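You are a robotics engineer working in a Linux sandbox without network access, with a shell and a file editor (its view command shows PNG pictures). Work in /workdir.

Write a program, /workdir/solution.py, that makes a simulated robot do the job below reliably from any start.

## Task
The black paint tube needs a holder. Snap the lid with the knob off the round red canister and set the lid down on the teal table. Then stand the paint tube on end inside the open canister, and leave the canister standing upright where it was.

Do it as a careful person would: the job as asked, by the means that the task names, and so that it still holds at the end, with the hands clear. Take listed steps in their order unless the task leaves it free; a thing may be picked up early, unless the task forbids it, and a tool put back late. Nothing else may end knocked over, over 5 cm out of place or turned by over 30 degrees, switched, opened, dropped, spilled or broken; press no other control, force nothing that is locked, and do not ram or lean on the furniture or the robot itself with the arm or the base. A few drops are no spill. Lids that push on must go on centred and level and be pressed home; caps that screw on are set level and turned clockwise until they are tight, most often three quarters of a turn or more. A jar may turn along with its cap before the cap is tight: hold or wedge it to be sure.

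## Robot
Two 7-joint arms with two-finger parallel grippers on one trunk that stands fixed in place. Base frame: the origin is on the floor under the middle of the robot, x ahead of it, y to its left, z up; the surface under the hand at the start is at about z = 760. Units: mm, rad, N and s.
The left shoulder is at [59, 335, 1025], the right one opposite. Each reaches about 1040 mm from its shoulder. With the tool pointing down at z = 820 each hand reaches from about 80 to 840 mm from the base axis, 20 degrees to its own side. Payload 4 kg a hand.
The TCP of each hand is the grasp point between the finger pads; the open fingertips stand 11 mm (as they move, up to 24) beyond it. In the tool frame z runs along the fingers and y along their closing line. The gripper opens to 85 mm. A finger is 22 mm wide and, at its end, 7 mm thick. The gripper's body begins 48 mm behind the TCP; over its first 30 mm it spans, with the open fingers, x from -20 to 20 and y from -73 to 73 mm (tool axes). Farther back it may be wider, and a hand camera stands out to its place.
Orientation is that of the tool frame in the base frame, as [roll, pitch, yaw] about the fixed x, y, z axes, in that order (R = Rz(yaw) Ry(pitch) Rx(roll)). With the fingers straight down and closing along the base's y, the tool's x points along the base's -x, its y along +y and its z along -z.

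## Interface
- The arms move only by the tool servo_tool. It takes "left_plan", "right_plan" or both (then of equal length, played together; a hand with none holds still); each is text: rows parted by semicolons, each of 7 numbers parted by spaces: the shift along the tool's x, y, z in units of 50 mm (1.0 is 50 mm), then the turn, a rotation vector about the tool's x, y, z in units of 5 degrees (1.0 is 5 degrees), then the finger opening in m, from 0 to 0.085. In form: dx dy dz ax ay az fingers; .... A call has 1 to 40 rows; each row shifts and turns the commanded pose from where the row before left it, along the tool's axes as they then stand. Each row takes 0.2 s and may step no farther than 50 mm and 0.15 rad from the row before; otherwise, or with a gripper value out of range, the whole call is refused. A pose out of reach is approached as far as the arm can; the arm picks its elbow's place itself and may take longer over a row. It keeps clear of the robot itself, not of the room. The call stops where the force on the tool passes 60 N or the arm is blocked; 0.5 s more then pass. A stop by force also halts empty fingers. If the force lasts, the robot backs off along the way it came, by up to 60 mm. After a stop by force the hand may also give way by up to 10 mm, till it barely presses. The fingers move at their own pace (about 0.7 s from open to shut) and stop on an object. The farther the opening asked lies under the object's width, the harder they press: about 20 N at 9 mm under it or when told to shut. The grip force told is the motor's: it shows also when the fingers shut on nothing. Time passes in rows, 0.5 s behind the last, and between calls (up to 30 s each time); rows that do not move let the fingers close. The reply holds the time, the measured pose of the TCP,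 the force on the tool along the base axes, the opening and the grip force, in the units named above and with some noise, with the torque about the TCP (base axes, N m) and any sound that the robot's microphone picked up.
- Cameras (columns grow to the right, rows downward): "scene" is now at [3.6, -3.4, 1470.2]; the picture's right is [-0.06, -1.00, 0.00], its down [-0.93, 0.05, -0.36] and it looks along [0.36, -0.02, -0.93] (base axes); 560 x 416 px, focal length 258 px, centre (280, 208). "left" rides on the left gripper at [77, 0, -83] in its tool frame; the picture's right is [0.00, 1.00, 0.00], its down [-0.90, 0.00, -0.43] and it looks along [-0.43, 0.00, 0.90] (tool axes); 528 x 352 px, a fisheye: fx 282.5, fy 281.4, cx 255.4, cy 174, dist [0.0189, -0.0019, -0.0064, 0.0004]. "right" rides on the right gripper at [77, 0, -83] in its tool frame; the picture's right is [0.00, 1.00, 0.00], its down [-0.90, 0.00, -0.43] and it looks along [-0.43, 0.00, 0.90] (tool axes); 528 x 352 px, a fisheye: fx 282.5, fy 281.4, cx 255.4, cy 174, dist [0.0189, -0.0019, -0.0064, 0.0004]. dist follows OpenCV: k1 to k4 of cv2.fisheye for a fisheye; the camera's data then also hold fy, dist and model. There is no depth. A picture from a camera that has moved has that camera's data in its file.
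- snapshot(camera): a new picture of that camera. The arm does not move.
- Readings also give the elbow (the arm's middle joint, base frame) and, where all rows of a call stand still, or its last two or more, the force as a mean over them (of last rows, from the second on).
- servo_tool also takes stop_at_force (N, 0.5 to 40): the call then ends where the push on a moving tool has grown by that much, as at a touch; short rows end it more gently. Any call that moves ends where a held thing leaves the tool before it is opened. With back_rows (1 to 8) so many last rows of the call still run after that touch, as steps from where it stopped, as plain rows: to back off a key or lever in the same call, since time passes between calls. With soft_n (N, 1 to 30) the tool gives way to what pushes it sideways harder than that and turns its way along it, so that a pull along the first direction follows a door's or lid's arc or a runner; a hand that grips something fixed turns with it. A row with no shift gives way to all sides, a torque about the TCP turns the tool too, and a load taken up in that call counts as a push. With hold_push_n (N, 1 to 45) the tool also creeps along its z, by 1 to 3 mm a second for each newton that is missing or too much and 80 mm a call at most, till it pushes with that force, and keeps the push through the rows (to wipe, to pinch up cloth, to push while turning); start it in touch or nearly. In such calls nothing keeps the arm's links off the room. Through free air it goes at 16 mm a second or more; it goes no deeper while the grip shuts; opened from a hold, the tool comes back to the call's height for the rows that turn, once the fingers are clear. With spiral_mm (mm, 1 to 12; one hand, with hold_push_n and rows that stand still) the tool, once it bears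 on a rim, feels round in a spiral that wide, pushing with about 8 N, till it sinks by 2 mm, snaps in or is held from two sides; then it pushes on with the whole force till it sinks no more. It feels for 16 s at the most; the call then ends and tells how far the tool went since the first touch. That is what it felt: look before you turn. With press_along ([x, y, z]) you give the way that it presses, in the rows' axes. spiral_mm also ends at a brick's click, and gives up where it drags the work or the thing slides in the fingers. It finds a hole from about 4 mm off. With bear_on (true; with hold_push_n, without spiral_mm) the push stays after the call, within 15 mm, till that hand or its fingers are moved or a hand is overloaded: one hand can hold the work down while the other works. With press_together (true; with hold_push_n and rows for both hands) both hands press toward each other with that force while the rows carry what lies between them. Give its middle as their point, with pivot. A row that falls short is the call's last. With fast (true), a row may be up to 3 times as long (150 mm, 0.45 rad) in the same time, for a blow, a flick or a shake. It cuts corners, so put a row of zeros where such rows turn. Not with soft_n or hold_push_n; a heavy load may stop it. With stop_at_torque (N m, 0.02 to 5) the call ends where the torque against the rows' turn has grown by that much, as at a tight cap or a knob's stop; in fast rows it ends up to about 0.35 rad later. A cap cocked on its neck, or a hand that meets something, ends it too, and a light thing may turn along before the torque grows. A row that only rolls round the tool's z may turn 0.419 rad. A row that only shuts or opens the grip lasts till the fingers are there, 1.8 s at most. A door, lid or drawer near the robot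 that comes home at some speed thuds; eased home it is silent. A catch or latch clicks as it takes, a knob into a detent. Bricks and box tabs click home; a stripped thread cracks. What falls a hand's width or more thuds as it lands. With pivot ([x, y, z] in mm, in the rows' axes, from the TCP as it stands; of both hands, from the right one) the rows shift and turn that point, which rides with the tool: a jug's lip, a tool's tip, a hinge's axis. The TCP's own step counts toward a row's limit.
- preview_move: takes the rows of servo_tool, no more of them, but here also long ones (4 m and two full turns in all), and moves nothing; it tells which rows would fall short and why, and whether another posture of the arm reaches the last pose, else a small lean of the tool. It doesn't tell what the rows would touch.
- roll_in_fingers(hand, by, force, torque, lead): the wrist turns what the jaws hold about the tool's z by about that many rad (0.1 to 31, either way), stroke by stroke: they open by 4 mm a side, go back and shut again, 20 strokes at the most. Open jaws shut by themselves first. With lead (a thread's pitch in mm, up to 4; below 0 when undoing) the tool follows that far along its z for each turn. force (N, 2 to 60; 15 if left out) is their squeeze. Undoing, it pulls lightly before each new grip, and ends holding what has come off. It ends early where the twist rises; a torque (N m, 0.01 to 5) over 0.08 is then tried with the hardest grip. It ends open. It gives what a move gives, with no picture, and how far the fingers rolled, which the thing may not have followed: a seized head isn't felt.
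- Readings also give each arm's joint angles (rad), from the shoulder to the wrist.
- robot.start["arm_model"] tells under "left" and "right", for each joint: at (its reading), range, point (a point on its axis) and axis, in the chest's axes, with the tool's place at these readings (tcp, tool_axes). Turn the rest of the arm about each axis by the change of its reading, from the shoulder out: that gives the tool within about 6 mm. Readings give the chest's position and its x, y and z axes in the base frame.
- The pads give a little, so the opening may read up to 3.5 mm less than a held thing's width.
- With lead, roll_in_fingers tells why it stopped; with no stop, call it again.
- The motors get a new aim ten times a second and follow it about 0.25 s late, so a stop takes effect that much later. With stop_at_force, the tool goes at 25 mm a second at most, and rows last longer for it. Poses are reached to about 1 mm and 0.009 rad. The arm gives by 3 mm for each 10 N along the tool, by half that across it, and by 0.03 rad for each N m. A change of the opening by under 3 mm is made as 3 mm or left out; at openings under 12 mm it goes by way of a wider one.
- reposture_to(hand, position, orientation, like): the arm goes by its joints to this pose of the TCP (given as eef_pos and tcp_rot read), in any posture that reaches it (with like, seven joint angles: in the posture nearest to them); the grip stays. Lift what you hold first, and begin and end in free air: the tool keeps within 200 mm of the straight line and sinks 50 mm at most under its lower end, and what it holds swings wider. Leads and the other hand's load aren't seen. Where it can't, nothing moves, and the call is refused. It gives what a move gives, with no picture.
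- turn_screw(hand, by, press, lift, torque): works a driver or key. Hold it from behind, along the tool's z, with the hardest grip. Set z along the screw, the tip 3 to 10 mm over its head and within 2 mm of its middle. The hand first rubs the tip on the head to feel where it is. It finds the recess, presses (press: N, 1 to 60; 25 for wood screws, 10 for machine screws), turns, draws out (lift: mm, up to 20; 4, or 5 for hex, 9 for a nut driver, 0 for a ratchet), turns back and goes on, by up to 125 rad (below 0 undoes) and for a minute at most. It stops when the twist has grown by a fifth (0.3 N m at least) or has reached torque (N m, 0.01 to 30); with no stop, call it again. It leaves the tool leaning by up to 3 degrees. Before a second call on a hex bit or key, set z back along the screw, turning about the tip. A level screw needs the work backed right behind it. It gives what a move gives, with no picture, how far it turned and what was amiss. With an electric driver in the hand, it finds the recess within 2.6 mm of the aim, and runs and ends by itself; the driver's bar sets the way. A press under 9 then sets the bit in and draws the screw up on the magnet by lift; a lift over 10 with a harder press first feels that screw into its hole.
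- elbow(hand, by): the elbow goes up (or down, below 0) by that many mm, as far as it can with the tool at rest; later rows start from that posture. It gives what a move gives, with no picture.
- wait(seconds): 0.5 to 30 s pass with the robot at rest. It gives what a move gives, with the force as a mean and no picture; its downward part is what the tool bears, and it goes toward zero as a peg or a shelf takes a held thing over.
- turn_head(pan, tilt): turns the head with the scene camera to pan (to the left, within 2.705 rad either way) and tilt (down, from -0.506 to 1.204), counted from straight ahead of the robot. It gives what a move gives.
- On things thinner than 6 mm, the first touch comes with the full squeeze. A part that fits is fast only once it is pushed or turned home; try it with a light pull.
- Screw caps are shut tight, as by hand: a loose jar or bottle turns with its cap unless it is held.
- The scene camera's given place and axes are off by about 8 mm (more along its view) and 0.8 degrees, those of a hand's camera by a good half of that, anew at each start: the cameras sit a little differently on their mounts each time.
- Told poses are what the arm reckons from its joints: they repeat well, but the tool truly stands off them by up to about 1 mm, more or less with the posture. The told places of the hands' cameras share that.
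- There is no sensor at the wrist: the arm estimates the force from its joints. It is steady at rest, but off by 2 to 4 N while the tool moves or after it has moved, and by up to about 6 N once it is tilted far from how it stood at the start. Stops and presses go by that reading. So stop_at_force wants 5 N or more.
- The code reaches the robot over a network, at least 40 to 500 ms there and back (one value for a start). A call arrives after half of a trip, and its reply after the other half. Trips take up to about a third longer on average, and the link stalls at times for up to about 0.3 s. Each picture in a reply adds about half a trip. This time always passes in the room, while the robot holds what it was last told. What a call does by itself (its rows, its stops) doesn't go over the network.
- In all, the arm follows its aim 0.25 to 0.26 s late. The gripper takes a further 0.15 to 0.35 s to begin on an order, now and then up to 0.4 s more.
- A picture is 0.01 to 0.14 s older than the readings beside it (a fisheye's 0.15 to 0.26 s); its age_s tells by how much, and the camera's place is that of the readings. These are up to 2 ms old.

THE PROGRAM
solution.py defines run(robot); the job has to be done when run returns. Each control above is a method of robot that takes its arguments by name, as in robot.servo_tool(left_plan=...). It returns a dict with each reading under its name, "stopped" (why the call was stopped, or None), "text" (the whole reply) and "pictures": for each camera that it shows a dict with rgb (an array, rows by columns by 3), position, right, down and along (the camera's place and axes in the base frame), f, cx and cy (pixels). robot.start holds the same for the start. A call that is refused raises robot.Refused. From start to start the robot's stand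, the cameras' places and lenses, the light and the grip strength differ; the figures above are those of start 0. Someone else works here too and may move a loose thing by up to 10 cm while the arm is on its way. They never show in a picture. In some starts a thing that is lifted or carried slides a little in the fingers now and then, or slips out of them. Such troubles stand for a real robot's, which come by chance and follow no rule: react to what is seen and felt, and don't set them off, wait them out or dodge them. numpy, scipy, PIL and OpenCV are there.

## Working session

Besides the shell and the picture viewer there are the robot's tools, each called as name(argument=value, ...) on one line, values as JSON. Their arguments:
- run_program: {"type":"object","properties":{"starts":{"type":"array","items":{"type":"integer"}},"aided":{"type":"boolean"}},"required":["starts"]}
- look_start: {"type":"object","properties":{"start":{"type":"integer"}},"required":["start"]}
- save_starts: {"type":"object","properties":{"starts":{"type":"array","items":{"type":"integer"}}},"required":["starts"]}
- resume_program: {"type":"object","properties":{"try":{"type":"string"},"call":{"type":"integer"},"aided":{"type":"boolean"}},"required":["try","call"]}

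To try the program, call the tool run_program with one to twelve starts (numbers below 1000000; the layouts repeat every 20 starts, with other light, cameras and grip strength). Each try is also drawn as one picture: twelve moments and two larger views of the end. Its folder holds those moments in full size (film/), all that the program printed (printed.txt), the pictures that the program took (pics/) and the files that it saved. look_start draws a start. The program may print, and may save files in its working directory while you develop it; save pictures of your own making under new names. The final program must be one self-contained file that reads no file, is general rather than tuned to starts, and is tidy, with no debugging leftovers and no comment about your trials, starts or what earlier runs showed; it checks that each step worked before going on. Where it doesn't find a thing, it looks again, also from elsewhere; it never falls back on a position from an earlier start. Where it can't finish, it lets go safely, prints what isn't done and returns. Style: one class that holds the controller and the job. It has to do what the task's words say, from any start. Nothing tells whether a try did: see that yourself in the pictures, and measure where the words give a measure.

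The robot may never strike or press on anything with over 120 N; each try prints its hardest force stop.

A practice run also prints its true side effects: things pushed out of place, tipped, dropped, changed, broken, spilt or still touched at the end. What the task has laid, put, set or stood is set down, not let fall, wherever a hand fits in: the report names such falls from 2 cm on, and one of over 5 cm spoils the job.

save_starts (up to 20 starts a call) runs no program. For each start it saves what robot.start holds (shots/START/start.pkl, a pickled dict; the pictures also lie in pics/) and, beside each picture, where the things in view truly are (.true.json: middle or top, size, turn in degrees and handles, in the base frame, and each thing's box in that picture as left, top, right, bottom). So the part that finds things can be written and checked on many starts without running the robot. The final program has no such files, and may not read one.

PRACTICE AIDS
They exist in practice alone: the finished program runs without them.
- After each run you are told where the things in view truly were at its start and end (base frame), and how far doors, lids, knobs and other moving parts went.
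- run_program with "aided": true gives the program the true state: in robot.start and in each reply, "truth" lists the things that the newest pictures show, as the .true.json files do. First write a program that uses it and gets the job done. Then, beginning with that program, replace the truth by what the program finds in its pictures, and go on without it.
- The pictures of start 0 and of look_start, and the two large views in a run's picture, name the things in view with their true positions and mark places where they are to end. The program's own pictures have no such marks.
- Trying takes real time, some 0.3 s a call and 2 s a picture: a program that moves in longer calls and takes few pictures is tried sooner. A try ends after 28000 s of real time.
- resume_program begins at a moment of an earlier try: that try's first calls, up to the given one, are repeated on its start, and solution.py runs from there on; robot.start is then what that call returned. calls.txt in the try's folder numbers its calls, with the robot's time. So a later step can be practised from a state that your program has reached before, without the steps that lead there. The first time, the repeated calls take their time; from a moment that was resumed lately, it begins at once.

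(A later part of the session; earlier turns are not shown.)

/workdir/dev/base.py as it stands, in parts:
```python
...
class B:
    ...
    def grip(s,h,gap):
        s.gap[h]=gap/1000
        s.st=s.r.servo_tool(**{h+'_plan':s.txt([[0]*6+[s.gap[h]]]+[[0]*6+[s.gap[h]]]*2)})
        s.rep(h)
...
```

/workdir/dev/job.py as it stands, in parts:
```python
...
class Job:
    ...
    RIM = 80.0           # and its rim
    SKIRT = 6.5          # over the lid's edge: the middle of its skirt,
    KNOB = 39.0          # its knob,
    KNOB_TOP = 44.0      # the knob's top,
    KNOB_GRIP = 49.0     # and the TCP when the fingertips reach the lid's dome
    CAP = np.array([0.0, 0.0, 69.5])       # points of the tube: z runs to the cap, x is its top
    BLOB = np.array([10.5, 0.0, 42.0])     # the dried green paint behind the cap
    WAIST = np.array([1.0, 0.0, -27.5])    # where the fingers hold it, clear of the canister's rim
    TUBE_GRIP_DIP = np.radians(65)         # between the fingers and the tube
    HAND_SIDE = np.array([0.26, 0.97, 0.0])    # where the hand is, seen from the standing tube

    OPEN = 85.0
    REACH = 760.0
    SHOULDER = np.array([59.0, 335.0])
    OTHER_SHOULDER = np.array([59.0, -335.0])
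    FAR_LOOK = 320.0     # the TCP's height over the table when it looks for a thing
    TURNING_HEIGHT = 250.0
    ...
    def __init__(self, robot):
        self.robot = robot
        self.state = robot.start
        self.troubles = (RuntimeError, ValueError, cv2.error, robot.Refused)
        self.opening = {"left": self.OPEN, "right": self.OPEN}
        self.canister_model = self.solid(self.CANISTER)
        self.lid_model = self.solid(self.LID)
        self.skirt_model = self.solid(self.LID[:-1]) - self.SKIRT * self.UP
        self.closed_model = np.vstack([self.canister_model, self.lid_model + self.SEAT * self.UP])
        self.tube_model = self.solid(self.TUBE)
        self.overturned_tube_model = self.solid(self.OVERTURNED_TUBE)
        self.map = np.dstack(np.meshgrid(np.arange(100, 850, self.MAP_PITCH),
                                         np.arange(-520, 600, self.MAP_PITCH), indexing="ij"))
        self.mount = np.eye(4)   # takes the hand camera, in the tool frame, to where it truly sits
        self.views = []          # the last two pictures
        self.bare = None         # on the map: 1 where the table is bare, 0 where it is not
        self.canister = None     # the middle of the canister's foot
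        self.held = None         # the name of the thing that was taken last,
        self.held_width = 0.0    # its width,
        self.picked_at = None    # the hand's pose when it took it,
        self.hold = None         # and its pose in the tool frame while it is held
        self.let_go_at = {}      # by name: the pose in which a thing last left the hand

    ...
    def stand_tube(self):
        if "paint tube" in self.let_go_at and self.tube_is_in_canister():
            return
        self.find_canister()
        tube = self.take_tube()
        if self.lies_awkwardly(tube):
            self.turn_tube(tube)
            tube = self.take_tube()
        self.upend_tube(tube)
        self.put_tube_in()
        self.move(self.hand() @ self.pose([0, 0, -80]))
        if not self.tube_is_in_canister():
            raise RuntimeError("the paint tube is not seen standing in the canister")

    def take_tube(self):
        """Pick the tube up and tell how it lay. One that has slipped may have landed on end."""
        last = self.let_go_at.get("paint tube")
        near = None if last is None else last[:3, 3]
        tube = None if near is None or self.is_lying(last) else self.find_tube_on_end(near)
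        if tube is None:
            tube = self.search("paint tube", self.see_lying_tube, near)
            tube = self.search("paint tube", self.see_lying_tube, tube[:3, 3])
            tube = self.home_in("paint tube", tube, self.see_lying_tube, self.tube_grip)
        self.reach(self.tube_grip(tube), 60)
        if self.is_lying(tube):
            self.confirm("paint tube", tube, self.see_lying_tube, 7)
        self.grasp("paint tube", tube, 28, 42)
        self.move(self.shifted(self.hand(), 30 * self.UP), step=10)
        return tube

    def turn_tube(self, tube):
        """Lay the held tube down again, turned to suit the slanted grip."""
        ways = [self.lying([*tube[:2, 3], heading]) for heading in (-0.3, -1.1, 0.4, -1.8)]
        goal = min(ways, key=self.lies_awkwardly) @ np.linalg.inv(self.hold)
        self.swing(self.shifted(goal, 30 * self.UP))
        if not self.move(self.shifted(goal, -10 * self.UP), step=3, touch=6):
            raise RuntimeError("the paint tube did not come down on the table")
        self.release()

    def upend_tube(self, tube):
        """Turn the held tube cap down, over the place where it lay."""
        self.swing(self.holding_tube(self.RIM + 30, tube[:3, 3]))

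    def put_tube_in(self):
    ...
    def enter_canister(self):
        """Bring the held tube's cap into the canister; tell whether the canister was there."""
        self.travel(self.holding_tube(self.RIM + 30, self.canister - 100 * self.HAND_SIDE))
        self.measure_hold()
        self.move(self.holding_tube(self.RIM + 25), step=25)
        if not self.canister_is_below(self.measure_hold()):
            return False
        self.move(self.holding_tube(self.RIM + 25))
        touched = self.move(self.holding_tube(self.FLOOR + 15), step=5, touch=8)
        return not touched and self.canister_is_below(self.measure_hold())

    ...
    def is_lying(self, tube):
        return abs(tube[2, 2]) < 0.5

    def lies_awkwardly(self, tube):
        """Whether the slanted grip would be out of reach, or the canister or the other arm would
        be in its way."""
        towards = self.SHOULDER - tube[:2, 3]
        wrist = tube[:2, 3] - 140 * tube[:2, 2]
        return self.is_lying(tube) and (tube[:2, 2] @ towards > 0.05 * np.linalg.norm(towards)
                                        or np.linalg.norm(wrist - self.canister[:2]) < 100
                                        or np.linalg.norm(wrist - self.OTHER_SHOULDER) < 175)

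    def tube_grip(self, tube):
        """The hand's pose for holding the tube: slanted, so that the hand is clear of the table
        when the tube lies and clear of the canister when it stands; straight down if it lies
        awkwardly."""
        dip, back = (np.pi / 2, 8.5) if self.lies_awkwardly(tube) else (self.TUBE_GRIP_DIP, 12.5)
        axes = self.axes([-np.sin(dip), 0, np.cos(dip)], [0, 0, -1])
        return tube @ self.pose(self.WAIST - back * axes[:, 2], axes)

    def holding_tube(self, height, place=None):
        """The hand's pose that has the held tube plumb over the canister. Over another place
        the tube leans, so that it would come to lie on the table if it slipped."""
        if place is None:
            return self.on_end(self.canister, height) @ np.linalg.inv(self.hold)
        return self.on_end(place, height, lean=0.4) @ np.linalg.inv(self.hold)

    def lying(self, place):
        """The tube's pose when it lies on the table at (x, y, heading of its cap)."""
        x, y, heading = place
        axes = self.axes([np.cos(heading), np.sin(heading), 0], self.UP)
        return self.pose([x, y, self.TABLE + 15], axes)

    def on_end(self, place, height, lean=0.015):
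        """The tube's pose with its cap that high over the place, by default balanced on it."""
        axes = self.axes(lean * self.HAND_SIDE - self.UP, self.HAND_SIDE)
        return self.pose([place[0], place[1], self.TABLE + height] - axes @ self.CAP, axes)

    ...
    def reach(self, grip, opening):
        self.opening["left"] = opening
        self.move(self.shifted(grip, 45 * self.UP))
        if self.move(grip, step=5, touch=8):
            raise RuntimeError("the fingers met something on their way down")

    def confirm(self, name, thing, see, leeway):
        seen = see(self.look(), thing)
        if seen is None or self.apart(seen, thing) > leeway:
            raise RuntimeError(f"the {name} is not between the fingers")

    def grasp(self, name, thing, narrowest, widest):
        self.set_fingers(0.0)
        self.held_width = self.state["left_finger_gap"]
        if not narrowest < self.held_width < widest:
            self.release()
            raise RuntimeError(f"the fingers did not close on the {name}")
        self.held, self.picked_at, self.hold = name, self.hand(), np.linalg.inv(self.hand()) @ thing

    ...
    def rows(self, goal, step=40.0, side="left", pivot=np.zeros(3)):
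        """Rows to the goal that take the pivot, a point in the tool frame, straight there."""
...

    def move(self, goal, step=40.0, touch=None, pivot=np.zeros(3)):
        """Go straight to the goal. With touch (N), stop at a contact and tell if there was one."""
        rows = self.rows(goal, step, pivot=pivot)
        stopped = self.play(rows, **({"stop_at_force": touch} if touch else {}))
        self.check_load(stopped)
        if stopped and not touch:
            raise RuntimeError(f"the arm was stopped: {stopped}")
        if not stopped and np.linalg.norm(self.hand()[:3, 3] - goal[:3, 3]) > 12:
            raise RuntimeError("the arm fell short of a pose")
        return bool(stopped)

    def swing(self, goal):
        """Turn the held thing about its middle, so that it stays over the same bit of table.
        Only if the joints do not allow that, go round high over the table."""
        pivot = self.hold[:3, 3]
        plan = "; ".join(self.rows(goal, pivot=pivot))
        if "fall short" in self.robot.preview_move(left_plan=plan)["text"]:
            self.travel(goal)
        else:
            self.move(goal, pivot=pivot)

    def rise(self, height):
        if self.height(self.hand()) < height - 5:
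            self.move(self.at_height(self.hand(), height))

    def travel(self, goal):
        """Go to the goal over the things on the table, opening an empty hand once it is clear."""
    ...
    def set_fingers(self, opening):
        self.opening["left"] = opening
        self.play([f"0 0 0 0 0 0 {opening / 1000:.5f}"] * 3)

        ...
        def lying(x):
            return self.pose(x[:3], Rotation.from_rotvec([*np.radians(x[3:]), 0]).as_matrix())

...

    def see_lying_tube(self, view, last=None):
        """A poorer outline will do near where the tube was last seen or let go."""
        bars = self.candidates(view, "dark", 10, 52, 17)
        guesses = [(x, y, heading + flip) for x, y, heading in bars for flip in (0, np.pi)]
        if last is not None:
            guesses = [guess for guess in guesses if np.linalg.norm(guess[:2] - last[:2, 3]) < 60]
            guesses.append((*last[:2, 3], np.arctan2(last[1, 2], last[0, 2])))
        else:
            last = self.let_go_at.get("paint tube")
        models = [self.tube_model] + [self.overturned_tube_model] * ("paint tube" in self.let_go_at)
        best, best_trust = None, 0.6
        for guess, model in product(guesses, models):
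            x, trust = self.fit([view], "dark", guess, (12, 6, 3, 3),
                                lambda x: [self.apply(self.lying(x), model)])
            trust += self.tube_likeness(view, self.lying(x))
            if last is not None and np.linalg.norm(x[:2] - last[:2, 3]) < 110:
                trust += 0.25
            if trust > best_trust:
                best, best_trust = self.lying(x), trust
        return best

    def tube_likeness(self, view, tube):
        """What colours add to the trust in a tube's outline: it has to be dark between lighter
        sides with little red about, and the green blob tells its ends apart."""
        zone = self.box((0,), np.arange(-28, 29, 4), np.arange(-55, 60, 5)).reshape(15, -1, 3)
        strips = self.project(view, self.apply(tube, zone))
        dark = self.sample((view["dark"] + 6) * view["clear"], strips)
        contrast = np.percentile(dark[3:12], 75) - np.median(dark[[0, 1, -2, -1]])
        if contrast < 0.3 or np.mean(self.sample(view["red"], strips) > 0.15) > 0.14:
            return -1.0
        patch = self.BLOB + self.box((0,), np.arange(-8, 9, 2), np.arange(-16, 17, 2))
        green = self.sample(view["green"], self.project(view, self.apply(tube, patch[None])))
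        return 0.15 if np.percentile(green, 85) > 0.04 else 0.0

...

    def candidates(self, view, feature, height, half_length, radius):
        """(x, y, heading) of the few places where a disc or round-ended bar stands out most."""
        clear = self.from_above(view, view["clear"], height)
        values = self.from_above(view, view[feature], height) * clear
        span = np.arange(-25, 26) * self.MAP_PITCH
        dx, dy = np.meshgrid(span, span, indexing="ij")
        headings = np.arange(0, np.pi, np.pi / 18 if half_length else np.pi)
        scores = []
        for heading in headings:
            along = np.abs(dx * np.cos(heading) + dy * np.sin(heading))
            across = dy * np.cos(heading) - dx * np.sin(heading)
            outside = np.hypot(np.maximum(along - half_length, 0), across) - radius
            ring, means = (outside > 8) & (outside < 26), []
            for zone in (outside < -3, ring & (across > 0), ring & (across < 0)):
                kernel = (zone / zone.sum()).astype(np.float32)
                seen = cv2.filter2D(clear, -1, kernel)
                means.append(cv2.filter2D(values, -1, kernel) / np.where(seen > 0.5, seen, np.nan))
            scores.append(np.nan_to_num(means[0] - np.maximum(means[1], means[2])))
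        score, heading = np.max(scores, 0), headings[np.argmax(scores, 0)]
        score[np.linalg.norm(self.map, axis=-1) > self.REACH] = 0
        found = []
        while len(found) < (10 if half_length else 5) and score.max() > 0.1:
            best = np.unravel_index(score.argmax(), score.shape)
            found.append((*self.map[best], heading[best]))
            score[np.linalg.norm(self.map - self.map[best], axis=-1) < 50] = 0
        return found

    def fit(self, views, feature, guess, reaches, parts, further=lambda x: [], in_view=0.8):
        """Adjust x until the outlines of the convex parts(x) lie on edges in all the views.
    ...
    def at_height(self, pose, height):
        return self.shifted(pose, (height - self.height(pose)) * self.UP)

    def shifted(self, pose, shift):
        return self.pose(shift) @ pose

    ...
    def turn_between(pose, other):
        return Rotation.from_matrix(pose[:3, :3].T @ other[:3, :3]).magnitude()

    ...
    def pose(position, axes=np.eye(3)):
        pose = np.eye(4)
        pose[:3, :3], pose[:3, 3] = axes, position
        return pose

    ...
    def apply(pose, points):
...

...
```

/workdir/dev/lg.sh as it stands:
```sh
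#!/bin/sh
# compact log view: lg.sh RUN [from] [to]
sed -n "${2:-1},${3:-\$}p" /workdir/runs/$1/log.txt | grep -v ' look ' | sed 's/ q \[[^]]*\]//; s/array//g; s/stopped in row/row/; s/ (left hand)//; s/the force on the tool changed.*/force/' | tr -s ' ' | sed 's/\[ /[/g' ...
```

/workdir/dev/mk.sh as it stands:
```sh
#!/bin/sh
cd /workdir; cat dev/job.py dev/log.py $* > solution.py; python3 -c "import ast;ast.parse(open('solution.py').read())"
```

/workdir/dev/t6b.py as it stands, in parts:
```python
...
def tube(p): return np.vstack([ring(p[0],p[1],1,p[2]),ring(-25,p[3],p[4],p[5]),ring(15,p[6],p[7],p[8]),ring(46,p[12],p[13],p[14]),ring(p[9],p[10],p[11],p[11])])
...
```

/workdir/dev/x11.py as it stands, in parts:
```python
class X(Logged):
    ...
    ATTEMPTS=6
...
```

```bash
cd /workdir; python3 - <<'E'
p='dev/job.py'; s=open(p).read()
def rep(a,b):
    global s
    assert s.count(a)==1,(s.count(a),a); s=s.replace(a,b)
a=s.index('    def see_lying_tube'); b=s.index('    def tube_likeness')
s=s[:a]+'''    def see_lying_tube(self, view, last=None):
        """A poorer outline will do near where the tube was last seen or let go."""
        def is_near(places, limit):
            return expected is not None and np.linalg.norm(places - expected[:2, 3], axis=-1) < limit

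        expected = self.let_go_at.get("paint tube") if last is None else last
        bars = self.candidates(view, "dark", 10, 52, 17, weights=1 + 2 * is_near(self.map, 110))
        guesses = [(x, y, heading + flip) for x, y, heading in bars for flip in (0, np.pi)]
        if last is not None:
            guesses = [guess for guess in guesses if is_near(guess[:2], 60)]
            guesses.append((*last[:2, 3], np.arctan2(last[1, 2], last[0, 2])))
        models = [self.tube_model] + [self.overturned_tube_model] * ("paint tube" in self.let_go_at)
        best, best_trust = None, 0.6
        for guess, model in product(guesses, models):
            x, trust = self.fit([view], "dark", guess, (12, 6, 3, 3),
                                lambda x: [self.apply(self.lying(x), model)])
            trust += self.tube_likeness(view, self.lying(x)) + 0.25 * is_near(x[:2], 110)
            if trust > best_trust:
                best, best_trust = self.lying(x), trust
        return best

'''+s[b:]
rep('def candidates(self, view, feature, height, half_length, radius):','def candidates(self, view, feature, height, half_length, radius, weights=1):')
rep('score, heading = np.max(scores, 0), headings','score, heading = np.max(scores, 0) * weights, headings')
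open(p,'w').write(s)
p='dev/x11.py'; s=open(p).read()
rep('[:3])','[:2])')
open(p,'w').write(s)
E
awk 'length>100{print FILENAME":"FNR}' dev/job.py; sh dev/mk.sh dev/x11.py
```

```text
dev/job.py:677
```

run_program(starts=[122,123,125,128], aided=true)

```text
start 122: the program ran to its end; ended at 193 s after 128 calls; force stops 0; side effects: oval tin was pushed out of place; picture: runs/068_start122/film.png
truly, at the start (base frame, mm): canister middle [370.0, 110.0, 800.0], turned 90.0 degrees; paint tube middle [329.0, -140.0, 775.0], turned 160.0 degrees; lid middle [370.0, 110.0, 848.0], turned 90.0 degrees; stapler arm middle [370.0, 331.0, 801.0], turned to -0.0 degrees (shut 0.0, open 9.0); box lid middle [570.0, 350.0, 857.0], turned 102.0 degrees; craft kit in cellophane middle [535.0, -81.0, 765.0], turned 66.0 degrees; stapler middle [370.0, 330.0, 776.0], turned 110.0 degrees; gift box middle [570.0, 350.0, 808.0], turned 102.0 degrees; craft kit in cellophane middle [554.0, -208.0, 768.0], turned 68.0 degrees; craft kit in cellophane middle [691.0, -127.0, 771.0], turned 66.0 degrees
truly, at the end (base frame, mm): canister middle [322.0, 128.0, 800.0], turned 99.0 degrees; paint tube middle [316.0, 121.0, 833.0], turned -110.0 degrees; oval tin top [322.0, 128.0, 764.0], turned 99.0 degrees; stapler arm middle [370.0, 331.0, 801.0], turned to -0.0 degrees (shut 0.0, open 9.0); stapler middle [370.0, 330.0, 776.0], turned 110.0 degrees; lid middle [544.0, 155.0, 782.0], turned 91.0 degrees; box lid middle [570.0, 350.0, 857.0], turned 102.0 degrees; gift box middle [570.0, 350.0, 808.0], turned 102.0 degrees; paper gift bag middle [461.0, -514.0, 874.0]; paper gift bag middle [558.0, -507.0, 874.0]; paper gift bag middle [484.0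, -648.0, 874.0]; paper gift bag middle [558.0, -640.0, 874.0]; paper gift bag middle [637.0, -509.0, 874.0]; disc sander plug middle [432.0, 600.0, 845.0], turned 90.0 degrees; craft kit in cellophane middle [535.0, -81.0, 765.0], turned 66.0 degrees
truly, parts that move: stapler arm turns from 0 (shut) to 9 (open) degrees: -0 at the start, -0 to -0 on the way, -0 at the end
let go at row 25 tcp [ -28. -101.  210.] tube [ 55. -73.  17.  10.  50.] t 66
Setback: what the hand held has slipped out
let go at row 27 tcp [  50. -100.  205.] tube [-45. -91.  15.   1. 165.] t 130
Setback: what the hand held has slipped out
Done: the lid lies on the table and the paint tube stands in the canister.

start 123: the program ran to its end; ended at 125 s after 79 calls; force stops 0; side effects: none; picture: runs/068_start123/film.png
truly, at the start (base frame, mm): canister middle [320.0, 110.0, 800.0], turned 90.0 degrees; paint tube middle [279.0, -140.0, 775.0], turned 160.0 degrees; oval tin top [320.0, 110.0, 764.0], turned 90.0 degrees; box lid middle [520.0, 350.0, 857.0], turned 102.0 degrees; gift box middle [520.0, 350.0, 808.0], turned 102.0 degrees; craft kit in cellophane middle [485.0, -81.0, 765.0], turned 66.0 degrees; lid middle [320.0, 110.0, 848.0], turned 90.0 degrees; stapler arm middle [320.0, 331.0, 801.0], turned to -0.0 degrees (shut 0.0, open 9.0); craft kit in cellophane middle [504.0, -208.0, 768.0], turned 68.0 degrees; craft kit in cellophane middle [641.0, -127.0, 771.0], turned 66.0 degrees; stapler middle [320.0, 330.0, 776.0], turned 110.0 degrees; craft kit in cellophane middle [627.0, -270.0, 773.0], turned 75.0 degrees; disc sander plug middle [382.0, 600.0, 845.0], turned 90.0 degrees; disc sander cord middle [543.0, 572.0, 768.0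]; craft kit in cellophane middle [818.0, -203.0, 774.0], turned 63.0 degrees; paper gift bag middle [508.0, -507.0, 874.0]
truly, at the end (base frame, mm): canister middle [319.0, 109.0, 800.0], turned 90.0 degrees; paint tube middle [318.0, 104.0, 833.0], turned -125.0 degrees; oval tin top [319.0, 109.0, 764.0], turned 90.0 degrees; stapler arm middle [320.0, 331.0, 801.0], turned to -0.0 degrees (shut 0.0, open 9.0); lid middle [496.0, 163.0, 782.0], turned 90.0 degrees; stapler middle [320.0, 330.0, 776.0], turned 110.0 degrees; box lid middle [520.0, 350.0, 857.0], turned 102.0 degrees; gift box middle [520.0, 350.0, 808.0], turned 102.0 degrees; paper gift bag middle [411.0, -514.0, 874.0]; paper gift bag middle [508.0, -507.0, 874.0]; paper gift bag middle [434.0, -648.0, 874.0]; paper gift bag middle [587.0, -509.0, 874.0]; paper gift bag middle [508.0, -640.0, 874.0]; craft kit in cellophane middle [485.0, -81.0, 765.0], turned 66.0 degrees; paper gift bag middle [583.0, -643.0, 874.0]; paper gift bag middle [657.0, -502.0, 874.0]
truly, parts that move: stapler arm turns from 0 (shut) to 9 (open) degrees: -0 at the start, -0 to -0 on the way, -0 at the end
let go at row 27 tcp [-14. -56. 208.] tube [-16. -57.  69.  90. -98.] t 76
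Setback: what the hand held has slipped out
let go at row 21 tcp [  2.   5. 164.] tube [  -1.   -6.   73.   90. -125.] t 118
Setback: what the hand held has slipped out
Done: the lid lies on the table and the paint tube stands in the canister.

start 125: the program ran to its end; ended at 106 s after 79 calls; force stops 0; side effects: none; picture: runs/068_start125/film.png
truly, at the start (base frame, mm): canister middle [420.0, 110.0, 800.0], turned 90.0 degrees; paint tube middle [379.0, -140.0, 775.0], turned 160.0 degrees; stapler arm middle [419.0, 331.0, 801.0], turned to -0.0 degrees (shut 0.0, open 9.0); box lid middle [620.0, 350.0, 857.0], turned 102.0 degrees; lid middle [420.0, 110.0, 848.0], turned 90.0 degrees; stapler middle [420.0, 330.0, 776.0], turned 110.0 degrees; gift box middle [620.0, 350.0, 808.0], turned 102.0 degrees; disc sander plug middle [482.0, 600.0, 845.0], turned 90.0 degrees; craft kit in cellophane middle [585.0, -81.0, 765.0], turned 66.0 degrees; craft kit in cellophane middle [604.0, -208.0, 768.0], turned 68.0 degrees; paper gift bag middle [512.0, -514.0, 874.0]
truly, at the end (base frame, mm): canister middle [420.0, 107.0, 800.0], turned 90.0 degrees; paint tube middle [417.0, 85.0, 835.0], turned -87.0 degrees; oval tin top [420.0, 107.0, 764.0], turned 90.0 degrees; stapler arm middle [419.0, 331.0, 801.0], turned to -0.0 degrees (shut 0.0, open 9.0); lid middle [592.0, 164.0, 782.0], turned 91.0 degrees; stapler middle [420.0, 330.0, 776.0], turned 110.0 degrees; box lid middle [620.0, 350.0, 857.0], turned 102.0 degrees; gift box middle [620.0, 350.0, 808.0], turned 102.0 degrees; paper gift bag middle [512.0, -514.0, 874.0]; craft kit in cellophane middle [585.0, -81.0, 765.0], turned 66.0 degrees; paper gift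 bag middle [608.0, -506.0, 874.0]; paper gift bag middle [534.0, -647.0, 874.0]; paper gift bag middle [608.0, -639.0, 874.0]
truly, parts that move: stapler arm turns from 0 (shut) to 9 (open) degrees: -0 at the start, -0 to -0 on the way, -0 at the end
let go at row 19 tcp [ -46. -273.  202.] tube [ -43. -268.   69.   90. -105.] t 65
Setback: what the hand held has slipped out
let go at row 21 tcp [  2.   6. 182.] tube [ -1. -23.  75.  76. -87.] t 101
Setback: what the hand held has slipped out
Done: the lid lies on the table and the paint tube stands in the canister.

start 128: the program ran to its end; ended at 176 s after 119 calls; force stops 0; side effects: none; picture: runs/068_start128/film.png
truly, at the start (base frame, mm): canister middle [370.0, 60.0, 800.0], turned 90.0 degrees; paint tube middle [329.0, -190.0, 775.0], turned 160.0 degrees; oval tin top [370.0, 60.0, 764.0], turned 90.0 degrees; box lid middle [570.0, 300.0, 857.0], turned 102.0 degrees; craft kit in cellophane middle [554.0, -258.0, 768.0], turned 68.0 degrees; craft kit in cellophane middle [535.0, -131.0, 765.0], turned 66.0 degrees; stapler arm middle [369.0, 281.0, 801.0], turned to -0.0 degrees (shut 0.0, open 9.0); gift box middle [570.0, 300.0, 808.0], turned 102.0 degrees; lid middle [370.0, 60.0, 848.0], turned 90.0 degrees; stapler middle [370.0, 280.0, 776.0], turned 110.0 degrees; paper gift bag middle [558.0, -556.0, 874.0]; paper gift bag middle [462.0, -564.0, 874.0]; craft kit in cellophane middle [677.0, -320.0, 773.0], turned 75.0 degrees; craft kit in cellophane middle [691.0, -177.0, 771.0], turned 66.0 degrees; disc sander plug middle [432.0, 550.0, 845.0], turned 90.0 degrees; paper gift bag middle [637.0, -558.0, 874.0]
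truly, at the end (base frame, mm): canister middle [371.0, 60.0, 800.0], turned 90.0 degrees; paint tube middle [367.0, 63.0, 833.0], turned -122.0 degrees; oval tin top [371.0, 60.0, 764.0], turned 90.0 degrees; stapler arm middle [369.0, 281.0, 801.0], turned to -0.0 degrees (shut 0.0, open 9.0); lid middle [541.0, 107.0, 782.0], turned 90.0 degrees; stapler middle [370.0, 280.0, 776.0], turned 110.0 degrees; box lid middle [570.0, 300.0, 857.0], turned 102.0 degrees; gift box middle [570.0, 300.0, 808.0], turned 102.0 degrees; paper gift bag middle [462.0, -564.0, 874.0]; paper gift bag middle [558.0, -556.0, 874.0]; craft kit in cellophane middle [535.0, -131.0, 765.0], turned 66.0 degrees; paper gift bag middle [484.0, -697.0, 874.0]; paper gift bag middle [637.0, -558.0, 874.0]; paper gift bag middle [558.0, -689.0, 874.0]
truly, parts that move: stapler arm turns from 0 (shut) to 9 (open) degrees: -0 at the start, -0 to -0 on the way, -0 at the end
let go at row 22 tcp [ -39. -198.  209.] tube [-79. -94.   5. 165. 107.] t 65
Setback: what the hand held has slipped out
let go at row 10 tcp [-103.  -81.  115.] tube [-112. -146.   15.    1.  160.] t 116
Setback: what the hand held has slipped out
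Done: the lid lies on the table and the paint tube stands in the canister.
```

```bash
cd /workdir; n=$(grep -n LETGO runs/068_start122/log.txt | head -1 | cut -d: -f1); sh dev/lg.sh 068_start122 $((n-6)) $((n+82)) | cut -c1-128
```

```text
t=64.2 play [339.2 6.8 970.3] [-0.19, -0.7, -0.69] gap 45.4 ['heard: thud']
 TRUE canister [371. 112. 800. 0. 92.]
 TRUE paint tube [427. 31. 779. 13. 46.]
t=66.0 play [339.2 6.7 970.4] [-0.19, -0.7, -0.69] gap 0.0 
 TRUE paint tube [422. 35. 777. 10. 50.]
t=69.2 play [339.2 6.7 970.4] [-0.19, -0.7, -0.69] gap 59.5 
LETGO
t=70.8 play [388. 188.9 959.6] [-0.23, -0.87, -0.43] gap 85.1 
 see_standing_tube None
t=72.8 play [422.2 309.5 960.9] [-0.23, -0.87, -0.44] gap 85.1 
 see_standing_tube None
t=74.2 play [422. 308.8 1010.3] [-0.23, -0.86, -0.44] gap 85.1 
t=77.8 repo [367.7 107.8 1080.1] [0.0, -0.0, -1.0] gap 85.1 
 see_canister [368.9 110.2 760. ]
t=81.2 repo [361.5 85.3 1010.2] [-0.23, -0.87, -0.44] gap 85.1 
t=82.2 play [360.5 84.8 959.6] [-0.23, -0.87, -0.43] gap 85.1 
 see_standing_tube None
t=84.1 play [395.4 207.4 961.2] [-0.24, -0.87, -0.44] gap 85.1 
 see_standing_tube None
t=85.6 play [394.7 206.7 1010.2] [-0.24, -0.86, -0.44] gap 85.1 
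t=89.5 repo [340. 4.9 1080. ] [0.0, -0.0, -1.0] gap 85.1 
 see_lying_tube (([417.2, 40. , 775. ]), ([-41.9, -39. , 0. ]), -137.1)
t=92.0 repo [417.2 40.2 1079.5] [-0.0, -0.0, -1.0] gap 85.1 
 see_lying_tube (([417.3, 39.2, 775. ]), ([-42.4, -38.6, 0. ]), -137.7)
t=105.4 repo [437.2 57.7 1009.8] [-0.0, 0.0, -1.0] gap 85.1 
t=106.4 play [438. 57.2 949.9] [-0.0, 0.0, -1.0] gap 85.1 
t=107.8 play [437.6 57.3 864.2] [0.0, -0.0, -1.0] gap 85.1 
 see_lying_tube (([424.9, 36. , 775. ]), ([-37.7, -43.1, 0. ]), -131.2)
t=109.9 play [437.9 58.2 951.3] [0.01, -0.01, -1.0] gap 85.1 
t=111.5 play [446.9 60.5 949.5] [-0.28, -0.32, -0.91] gap 85.1 
t=112.9 play [445.3 59.9 866.6] [-0.28, -0.32, -0.91] gap 85.1 
 see_lying_tube (([423.6, 34.8, 775. ]), ([-37.8, -43. , 0. ]), -131.3)
t=115.0 play [445.8 59.9 832.7] [-0.28, -0.32, -0.91] gap 60.5 
 TRUE canister [318. 121. 800. 0. 99.]
t=117.6 play [444.8 59.1 788.1] [-0.28, -0.31, -0.91] gap 60.5 
 see_lying_tube (([423.4, 36.1, 775. ]), ([-39., -42., 0.]), -132.9)
t=120.3 play [444.9 59.1 788.3] [-0.28, -0.31, -0.91] gap 34.9 
 TRUE paint tube [422. 35. 777. 11. 49.]
t=121.7 play [445.1 59.2 818.4] [-0.28, -0.31, -0.91] gap 34.9 
 TRUE paint tube [422. 35. 807. 11. 49.]
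t=128.4 play [418.9 10.6 965. ] [-0.16, -0.66, -0.73] gap 44.8 ['heard: thud']
 TRUE paint tube [325. 21. 776. 10. 164.]
t=130.2 play [419.1 10.6 964.7] [-0.16, -0.66, -0.73] gap 0.0 
 TRUE paint tube [324. 19. 775. 1. 165.]
t=133.3 play [419. 10.6 964.7] [-0.16, -0.66, -0.73] gap 58.9 
LETGO
t=134.1 play [419.2 10.6 969.8] [-0.16, -0.66, -0.73] gap 58.9 
t=135.7 play [390.4 190.8 960.1] [-0.23, -0.87, -0.43] gap 84.8 
 see_standing_tube None
t=137.6 play [424.2 311.8 960.9] [-0.23, -0.87, -0.43] gap 84.8 
 see_standing_tube None
t=139.1 play [423.9 310.4 1010.1] [-0.24, -0.87, -0.44] gap 84.8 
t=143.4 repo [368.5 110.2 1080.4] [-0.0, -0.0, -1.0] gap 84.8 
 see_canister [316.9 119.7 760. ]
t=146.3 repo [438.6 91.3 1010.2] [-0.24, -0.87, -0.43] gap 84.8 
t=147.3 play [438.1 90.4 959.5] [-0.24, -0.87, -0.44] gap 84.8 
 see_standing_tube None
t=149.2 play [470.2 213.8 961. ] [-0.23, -0.87, -0.44] gap 84.8 
 see_standing_tube None
t=150.7 play [470.8 214.2 1009.8] [-0.23, -0.87, -0.44] gap 84.8 
t=154.1 repo [417. 11. 1080.2] [-0.0, 0.0, -1.0] gap 84.8 
 see_lying_tube (([324.7, 17.6, 775. ]), ([55.4, -14.8, 0. ]), -14.9)
t=157.2 repo [324.5 17.3 1079.7] [0.0, 0.0, -1.0] gap 84.8 
 see_lying_tube (([323.1, 17.7, 775. ]), ([55.3, -15. , 0. ]), -15.2)
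t=160.4 play [291.6 26.8 950.3] [0.41, -0.11, -0.91] gap 84.8 
t=161.6 play [291.3 25.3 867.1] [0.41, -0.11, -0.91] gap 84.8 
 see_lying_tube (([324.5, 18.8, 775. ]), ([55.3, -15.2, 0. ]), -15.3)
t=163.7 play [292.6 27.5 832.9] [0.41, -0.11, -0.91] gap 60.2 
t=166.3 play [292.7 27.2 786.9] [0.41, -0.11, -0.91] gap 60.2 
 TRUE canister [322. 128. 800. 0. 99.]
```

```bash
cd /workdir; python3 - <<'E'
p='dev/job.py'; s=open(p).read()
def rep(a,b):
    global s
    assert s.count(a)==1,(s.count(a),a); s=s.replace(a,b)
rep('''        def is_near(places, limit):
            return expected is not None and np.linalg.norm(places - expected[:2, 3], axis=-1) < limit
''','''        def is_near(xy, limit):
            return expected is not None and np.linalg.norm(xy - expected[:2, 3], axis=-1) < limit
''')
rep('''        self.held = None         # the name''','''        self.tube_spot = None    # where the tube lay at first
        self.held = None         # the name''')
rep('''            self.turn_tube(tube)
''','''            self.lay_tube_anew()
''')
rep('''        self.reach(self.tube_grip(tube), 60)
        if self.is_lying''','''        if last is None:
            self.tube_spot = tube[:2, 3]
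        self.reach(self.tube_grip(tube), 60)
        if self.is_lying''')
rep('''    def turn_tube(self, tube):
        """Lay the held tube down again, turned to suit the slanted grip."""
        ways = [self.lying([*tube[:2, 3], heading]) for heading in (-0.3, -1.1, 0.4, -1.8)]
        goal = min(ways, key=self.lies_awkwardly) @ np.linalg.inv(self.hold)
        self.swing(self.shifted(goal, 30 * self.UP))
        if not self.move(self.shifted(goal, -10 * self.UP), step=3, touch=6):
''','''    def lay_tube_anew(self):
        """Lay the held tube where it lay at first, turned to suit the slanted grip."""
        ways = [self.lying([*self.tube_spot, heading]) for heading in (-0.3, -1.1, 0.4, -1.8)]
        goal = min(ways, key=self.lies_awkwardly) @ np.linalg.inv(self.hold)
        self.rise(self.RIM + 50)
        self.swing(self.at_height(goal, self.RIM + 50))
        self.move(self.shifted(goal, 30 * self.UP))
        if not self.move(self.shifted(goal, -10 * self.UP), step=3, touch=6):
''')
a=s.index('    def lies_awkwardly'); b=s.index('    def holding_tube')
s=s[:a]+'''    def lies_awkwardly(self, tube):
        """Whether the slanted grip would be out of reach, or the canister or the other arm would
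        be in its way."""
        towards = self.SHOULDER - tube[:2, 3]
        hand, wrist = (tube[:2, 3] - back * tube[:2, 2] for back in (45, 140))
        return self.is_lying(tube) and (tube[:2, 2] @ towards > 0.05 * np.linalg.norm(towards)
                                        or np.linalg.norm(hand - self.canister[:2]) < 130
                                        or np.linalg.norm(wrist - self.canister[:2]) < 100
                                        or np.linalg.norm(wrist - self.OTHER_SHOULDER) < 175)

    def tube_grip(self, tube):
        """The hand's pose for holding the tube: slanted, so that the hand is clear of the table
        when the tube lies and clear of the canister when it stands. If it lies awkwardly:
        straight down, at the end that is farther from the canister."""
        dip, back, point = self.TUBE_GRIP_DIP, 12.5, self.WAIST
        if self.lies_awkwardly(tube):
            dip, back = np.pi / 2, 8.5
            point = max(self.WAIST, self.CHEST,
                        key=lambda point: np.linalg.norm(self.apply(tube, point) - self.canister))
        axes = self.axes([-np.sin(dip), 0, np.cos(dip)], [0, 0, -1])
        return tube @ self.pose(point - back * axes[:, 2], axes)

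'''+s[b:]
rep('''    TUBE_GRIP_DIP =''','''    CHEST = np.array([3.0, 0.0, 38.0])     # where they take it if they have no room at the waist
    TUBE_GRIP_DIP =''')
rep('self.canister - 100 * self.HAND_SIDE','self.canister - 170 * self.HAND_SIDE')
rep('''self.grasp("paint tube", tube, 28, 42)''','''self.grasp("paint tube", tube, 24, 42)''')
open(p,'w').write(s)
E
awk 'length>100{print FILENAME":"FNR}' dev/job.py; cat dev/x4.py dev/x6.py; grep -n "gap 0.0\|gap 58.9\|gap 59.5" runs/068_start122/log.txt | head -5 | cut -c1-80; grep -n "" runs/068_start122/calls.txt | sed -n '44,54p;86,94p' | cut -c1-90
```

```text
class X(Logged):
    """lays the tube down anew with another heading, then does the tube step"""
    def run(s):
        s.persist(s.get_ready); s.persist(s.remove_lid)
        k=int(abs(s.robot.start['left_eef_pos'][0]*100)); rng=np.random.default_rng(k)
        s.lies_awkwardly=lambda t:True; s.take_tube()
        a=np.radians(HEAD[k%len(HEAD)]+rng.uniform(-15,15))
        p=s.canister[:2]+[rng.uniform(-45,-10),rng.uniform(-270,-150)]
        new=s.pose([*p,775],s.axes([np.cos(a),np.sin(a),0],s.UP))
        print('laid',p.round(),round(np.degrees(a)))
        G=s.tube_grip(new); s.travel(s.shifted(G,40*s.UP)); s.move(s.shifted(G,-10*s.UP),step=4,touch=6); s.release(); s.let_go()
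        del s.lies_awkwardly; s.log('=====')
        print(s.persist(s.stand_tube))
HEAD=[20,60,100,140,180,215,260]
def run(robot):
    try: X(robot).run()
    except Exception as e: print('crash',repr(e))
class X(Logged):
    def get_ready(s):
        super().get_ready()
        s.let_go_at={'lid':s.hand(),'paint tube':s.hand()@s.pose([0,0,0],s.axes([1,0,0],[0,0,1]))}; s.canister=np.array([*s.known['canister'][:2],760.])
    def remove_lid(s): pass
def run(robot): X(robot).run()
73:t=66.0 play [339.2   6.7 970.4] [-0.19, -0.7, -0.69] gap 0.0 q [-0.6  0.9 -1.
75:t=69.2 play [339.2   6.7 970.4] [-0.19, -0.7, -0.69] gap 59.5 q [-0.6  0.9 -1
122:t=130.2 play [419.1  10.6 964.7] [-0.16, -0.66, -0.73] gap 0.0 q [-0.4  1.4 
124:t=133.3 play [419.   10.6 964.7] [-0.16, -0.66, -0.73] gap 58.9 q [-0.4  1.4
126:t=134.1 play [419.2  10.6 969.8] [-0.16, -0.66, -0.73] gap 58.9 q [-0.4  1.3
44:44 64.2 s servo_tool
45:45 66.0 s servo_tool
46:46 66.1 s snapshot
47:47 67.2 s wait
48:48 69.2 s servo_tool
49:49 70.8 s servo_tool
50:50 71.0 s snapshot
51:51 72.8 s servo_tool
52:52 72.9 s snapshot
53:53 74.2 s servo_tool
54:54 77.8 s reposture_to
86:86 135.7 s servo_tool
87:87 135.8 s snapshot
88:88 137.6 s servo_tool
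89:89 137.7 s snapshot
90:90 139.1 s servo_tool
91:91 143.4 s reposture_to
92:92 143.5 s snapshot
93:93 146.3 s reposture_to
94:94 147.3 s servo_tool
```

```bash
cd /workdir; cat > dev/x6.py <<'E'
class X(Logged):
    def get_ready(s):
        at=s.on_end(s.hand()[:3,3],100)
        s.set_fingers(85); super().get_ready()
        s.let_go_at={'lid':s.hand(),'paint tube':at}; s.canister=np.array([*s.known['canister'][:2],760.]); s.tube_spot=s.canister[:2]+[-41,-250]
    def remove_lid(s): pass
def run(robot): X(robot).run()
E
sh dev/mk.sh dev/x6.py
```

```text
(no output)
```

resume_program(try="068_start122", call=48, aided=true)

```text
start 122: the program ran to its end; ended at 326 s after 128 calls; force stops 0; side effects: none; picture: runs/069_start122/film.png
truly, at the start (base frame, mm): canister middle [370.0, 110.0, 800.0], turned 90.0 degrees; paint tube middle [329.0, -140.0, 775.0], turned 160.0 degrees; lid middle [370.0, 110.0, 848.0], turned 90.0 degrees; stapler arm middle [370.0, 331.0, 801.0], turned to -0.0 degrees (shut 0.0, open 9.0); box lid middle [570.0, 350.0, 857.0], turned 102.0 degrees; craft kit in cellophane middle [535.0, -81.0, 765.0], turned 66.0 degrees; stapler middle [370.0, 330.0, 776.0], turned 110.0 degrees; gift box middle [570.0, 350.0, 808.0], turned 102.0 degrees; craft kit in cellophane middle [554.0, -208.0, 768.0], turned 68.0 degrees; craft kit in cellophane middle [691.0, -127.0, 771.0], turned 66.0 degrees
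truly, at the end (base frame, mm): canister middle [371.0, 112.0, 800.0], turned 92.0 degrees; paint tube middle [334.0, -137.0, 775.0], turned 165.0 degrees; oval tin top [371.0, 112.0, 764.0], turned 92.0 degrees; craft kit in cellophane middle [535.0, -81.0, 765.0], turned 66.0 degrees; craft kit in cellophane middle [554.0, -208.0, 768.0], turned 68.0 degrees; paper gift bag middle [461.0, -514.0, 874.0]; paper gift bag middle [558.0, -507.0, 874.0]; paper gift bag middle [484.0, -648.0, 874.0]; lid middle [544.0, 155.0, 782.0], turned 91.0 degrees; paper gift bag middle [558.0, -640.0, 874.0]; craft kit in cellophane middle [691.0, -127.0, 771.0], turned 66.0 degrees; paper gift bag middle [637.0, -509.0, 874.0]; craft kit in cellophane middle [677.0, -270.0, 773.0], turned 75.0 degrees
truly, parts that move: stapler arm turns from 0 (shut) to 9 (open) degrees: -0 at the start, -0 to -0 on the way, -0 at the end
Setback: the paint tube is not between the fingers
Setback: the paint tube is not between the fingers
Setback: the paint tube is not between the fingers
Setback: the arm fell short of a pose
Setback while letting go: the arm fell short of a pose
Setback: the arm fell short of a pose
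Setback: the arm fell short of a pose
Not done: standing the paint tube in the canister.
```

resume_program(try="058_start129", call=46, aided=true)

```text
start 129: the program ran to its end; ended at 487 s after 199 calls; force stops 0; side effects: paint tube was dropped, not set down; picture: runs/070_start129/film.png
truly, at the start (base frame, mm): canister middle [420.0, 110.0, 800.0], turned 90.0 degrees; paint tube middle [379.0, -140.0, 775.0], turned 160.0 degrees; stapler arm middle [419.0, 331.0, 801.0], turned to -0.0 degrees (shut 0.0, open 9.0); box lid middle [620.0, 350.0, 857.0], turned 102.0 degrees; lid middle [420.0, 110.0, 848.0], turned 90.0 degrees; stapler middle [420.0, 330.0, 776.0], turned 110.0 degrees; gift box middle [620.0, 350.0, 808.0], turned 102.0 degrees; craft kit in cellophane middle [585.0, -81.0, 765.0], turned 66.0 degrees; craft kit in cellophane middle [604.0, -208.0, 768.0], turned 68.0 degrees; disc sander plug middle [482.0, 600.0, 845.0], turned 90.0 degrees; paper gift bag middle [512.0, -514.0, 874.0]
truly, at the end (base frame, mm): canister middle [420.0, 109.0, 800.0], turned 90.0 degrees; paint tube middle [326.0, -55.0, 771.0], turned -120.0 degrees; oval tin top [420.0, 109.0, 764.0], turned 90.0 degrees; paper gift bag middle [512.0, -514.0, 874.0]; craft kit in cellophane middle [585.0, -81.0, 765.0], turned 66.0 degrees; craft kit in cellophane middle [604.0, -208.0, 768.0], turned 68.0 degrees; paper gift bag middle [608.0, -506.0, 874.0]; paper gift bag middle [534.0, -647.0, 874.0]; lid middle [593.0, 160.0, 782.0], turned 90.0 degrees; paper gift bag middle [608.0, -639.0, 874.0]
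truly, parts that move: stapler arm turns from 0 (shut) to 9 (open) degrees: -0 at the start, -0 to -0 on the way, -0 at the end
Setback: the paint tube is not between the fingers
Setback: the paint tube is not between the fingers
Setback: the paint tube is not between the fingers
Setback: the paint tube is not between the fingers
Setback: the paint tube is not between the fingers
Setback: the paint tube is not between the fingers
Not done: standing the paint tube in the canister.
```

```bash
cd /workdir; grep "see_lying\|LETGO\|TRUE paint\|reach\|short" runs/069_start122/log.txt | sed 's/array//g; s/ q \[[^]]*\]//' | tr -s ' ' | cut -c1-210 | head -42; echo; grep "see_lying\|LETGO\|TRUE paint" runs/070_start129/log.txt | sed 's/array//g' | tr -s ' ' | cut -c1-100 | head -14; grep -n -B3 LETGO runs/069_start122/log.txt | grep look | head -3;  grep -n -B3 LETGO runs/070_start129/log.txt | grep look | head -2; ls runs/069_start122/pics | head -8
```

```text
 TRUE paint tube [422. 35. 777. 10. 50.]
 see_lying_tube (([416.4, 40.5, 775. ]), ([-41.8, -39.1, 0. ]), -136.9)
 see_lying_tube (([417.3, 39.8, 775. ]), ([-42.5, -38.4, 0. ]), -137.9)
 see_lying_tube (([421.2, 36.8, 775. ]), ([-41.2, -39.8, 0. ]), -135.9)
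 see_lying_tube (([426.3, 37.4, 775. ]), ([-37.8, -43.1, 0. ]), -131.2)
LETGO
 see_lying_tube (([416.8, 39.4, 775. ]), ([-41.9, -39.1, 0. ]), -137.0)
 see_lying_tube (([417.3, 39.2, 775. ]), ([-42.5, -38.4, 0. ]), -137.9)
 see_lying_tube (([421.2, 37. , 775. ]), ([-41.1, -39.9, 0. ]), -135.9)
 see_lying_tube (([426.7, 37.5, 775. ]), ([-37.8, -43. , 0. ]), -131.3)
LETGO
 see_lying_tube (([416.8, 40.5, 775. ]), ([-42.5, -38.4, 0. ]), -137.9)
 see_lying_tube (([417.2, 39.5, 775. ]), ([-42.5, -38.4, 0. ]), -137.9)
 see_lying_tube (([421.7, 39.8, 775. ]), ([-41.5, -39.5, 0. ]), -136.4)
 see_lying_tube (([426.4, 37.6, 775. ]), ([-37.8, -43.1, 0. ]), -131.3)
LETGO
 see_lying_tube (([415.6, 40.3, 775. ]), ([-42.3, -38.7, 0. ]), -137.6)
 see_lying_tube (([422.9, 33.8, 775. ]), ([-37.8, -43.1, 0. ]), -131.3)
 see_lying_tube (([426.5, 39.1, 775. ]), ([-37.5, -43.3, 0. ]), -130.9)
 see_lying_tube (([426.8, 37.9, 775. ]), ([-37.9, -43. , 0. ]), -131.4)
 TRUE paint tube [423. 35. 777. 11. 51.]
 TRUE paint tube [423. 35. 807. 11. 51.]
 TRUE paint tube [423. 35. 881. 11. 51.]
 TRUE paint tube [ 334. -140. 880. 10. 164.]
 TRUE paint tube [ 335. -139. 807. 11. 165.]
 TRUE paint tube [ 334. -140. 776. 11. 165.]
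 TRUE paint tube [ 334. -137. 775. 1. 165.]
t=323.8 play [ 366.6 -146.8 922.2] [0.0, -0.01, -1.0] gap 56.3 ['left hand out of reach, approached as far as the arm can: row 4 (row 4: joint 6, 7 at its end (1 is at the sho']
t=323.8 repo [ 366.6 -146.8 922.2] [0.0, -0.01, -1.0] gap 56.3 ['left hand out of reach, approached as far as the arm can: row 4 (row 4: joint 6, 7 at its end (1 is at the sho']
LETGO
t=324.8 play [ 366.4 -145.2 946.3] [-0.0, -0.01, -1.0] gap 56.3 ['left hand out of reach, approached as far as the arm can: row 2 (row 2: joint 6, 7 at its end (1 is at the sho']
t=325.6 play [ 366.3 -142.7 966. ] [-0.0, -0.01, -1.0] gap 56.3 ['left hand out of reach, approached as far as the arm can: row 1 (row 1: joint 6, 7 at its end (1 is at the sho']
t=325.6 repo [ 366.3 -142.7 966. ] [-0.0, -0.01, -1.0] gap 56.3 ['left hand out of reach, approached as far as the arm can: row 1 (row 1: joint 6, 7 at its end (1 is at the sho']
LETGO
t=326.4 play [ 365.9 -141.6 977. ] [-0.0, -0.01, -1.0] gap 56.3 ['left hand out of reach, approached as far as the arm can: row 1 (row 1: joint 6, 7 at its end (1 is at the sho']
t=326.4 repo [ 365.9 -141.6 977. ] [-0.0, -0.01, -1.0] gap 56.3 ['left hand out of reach, approached as far as the arm can: row 1 (row 1: joint 6, 7 at its end (1 is at the sho']
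LETGO

 TRUE paint tube [ 326. -55. 771. 135. -120.]
 see_lying_tube (([323.6, -57.7, 775. ]), ([30.4, 48.6, 0. ]), 58.0)
 see_lying_tube (([327.4, -52. , 775. ]), ([-34.6, -45.7, 0. ]), -127.1)
 see_lying_tube None
 see_lying_tube (([323.1, -58.3, 775. ]), ([30.3, 48.6, 0. ]), 58.1)
 see_lying_tube (([327.9, -54.5, 775. ]), ([28.7, 49.6, 0. ]), 59.9)
 see_lying_tube (([352.7, -11.7, 775. ]), ([-31.1, -48.1, 0. ]), -122.9)
LETGO
 see_lying_tube (([323.3, -57.8, 775. ]), ([31.1, 48.1, 0. ]), 57.2)
 see_lying_tube (([323.2, -57.4, 775. ]), ([30.7, 48.4, 0. ]), 57.7)
 see_lying_tube (([327.8, -54.4, 775. ]), ([28.7, 49.6, 0. ]), 60.0)
 see_lying_tube (([352.7, -11. , 775. ]), ([-30.5, -48.5, 0. ]), -122.1)
LETGO
 see_lying_tube (([314. , -53.9, 775. ]), ([27.7, 50.2, 0. ]), 61.1)
44-   look 10 cal [-1.1  2.1  9.3]
82-   look 19 cal [-1.1  2.1  9.3]
120-   look 28 cal [-1.1  2.1  9.3]
52-   look 12 cal [-3.6  0.9 -4.1]
90-   look 21 cal [-3.6  0.9 -4.1]
068_left.json
068_left.png
071_left.json
071_left.png
074_left.json
074_left.png
077_left.json
077_left.png
```

```bash
cd /workdir; python3 - <<'E'
p='dev/job.py'; s=open(p).read()
def rep(a,b):
    global s
    assert s.count(a)==1,(s.count(a),a); s=s.replace(a,b)
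rep('''        if last is None:
            self.tube_spot = tube[:2, 3]
        self.reach(self.tube_grip(tube), 60)
        if self.is_lying(tube):
            self.confirm("paint tube", tube, self.see_lying_tube, 7)
''','''        self.reach(self.tube_grip(tube), 60)
        if last is None:
            self.confirm("paint tube", tube, self.see_lying_tube, 7)
            self.tube_spot = tube[:2, 3]
''')
rep('''        self.rise(self.RIM + 50)
        self.swing(self.at_height(goal, self.RIM + 50))
        self.move(self.shifted(goal, 30 * self.UP))
''','''        self.travel(self.shifted(goal, 30 * self.UP))
''')
rep('''        """Turn the held tube cap down, over the place where it lay."""
        self.swing(self.holding_tube(self.RIM + 30, tube[:3, 3]))
''','''        """Turn the held tube cap down about its middle, over the place where it lay. A turn that
        is too much for the wrist is made high over the table, by way of another posture."""
        goal, middle = self.holding_tube(self.RIM + 30, tube[:3, 3]), self.hold[:3, 3]
        preview = self.robot.preview_move(left_plan="; ".join(self.rows(goal, pivot=middle)))
        if self.turn_between(self.hand(), goal) > 2.4 or "fall short" in preview["text"]:
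            self.travel(goal)
        else:
            self.move(goal, pivot=middle)
''')
a=s.index('    def swing('); b=s.index('    def rise(')
s=s[:a]+s[b:]
rep('''    def move(self, goal, step=40.0, touch=None, pivot=np.zeros(3)):''','''    def move(self, goal, step=40.0, touch=None, pivot=np.zeros(3), leeway=12.0):''')
rep('''- goal[:3, 3]) > 12:''','''- goal[:3, 3]) > leeway:''')
rep('''            self.move(self.at_height(self.hand(), height))
''','''            self.move(self.at_height(self.hand(), height), leeway=50)
''')
open(p,'w').write(s)
E
awk 'length>100{print FILENAME":"FNR}' dev/job.py; sh dev/mk.sh dev/x6.py
```

```text
(no output)
```

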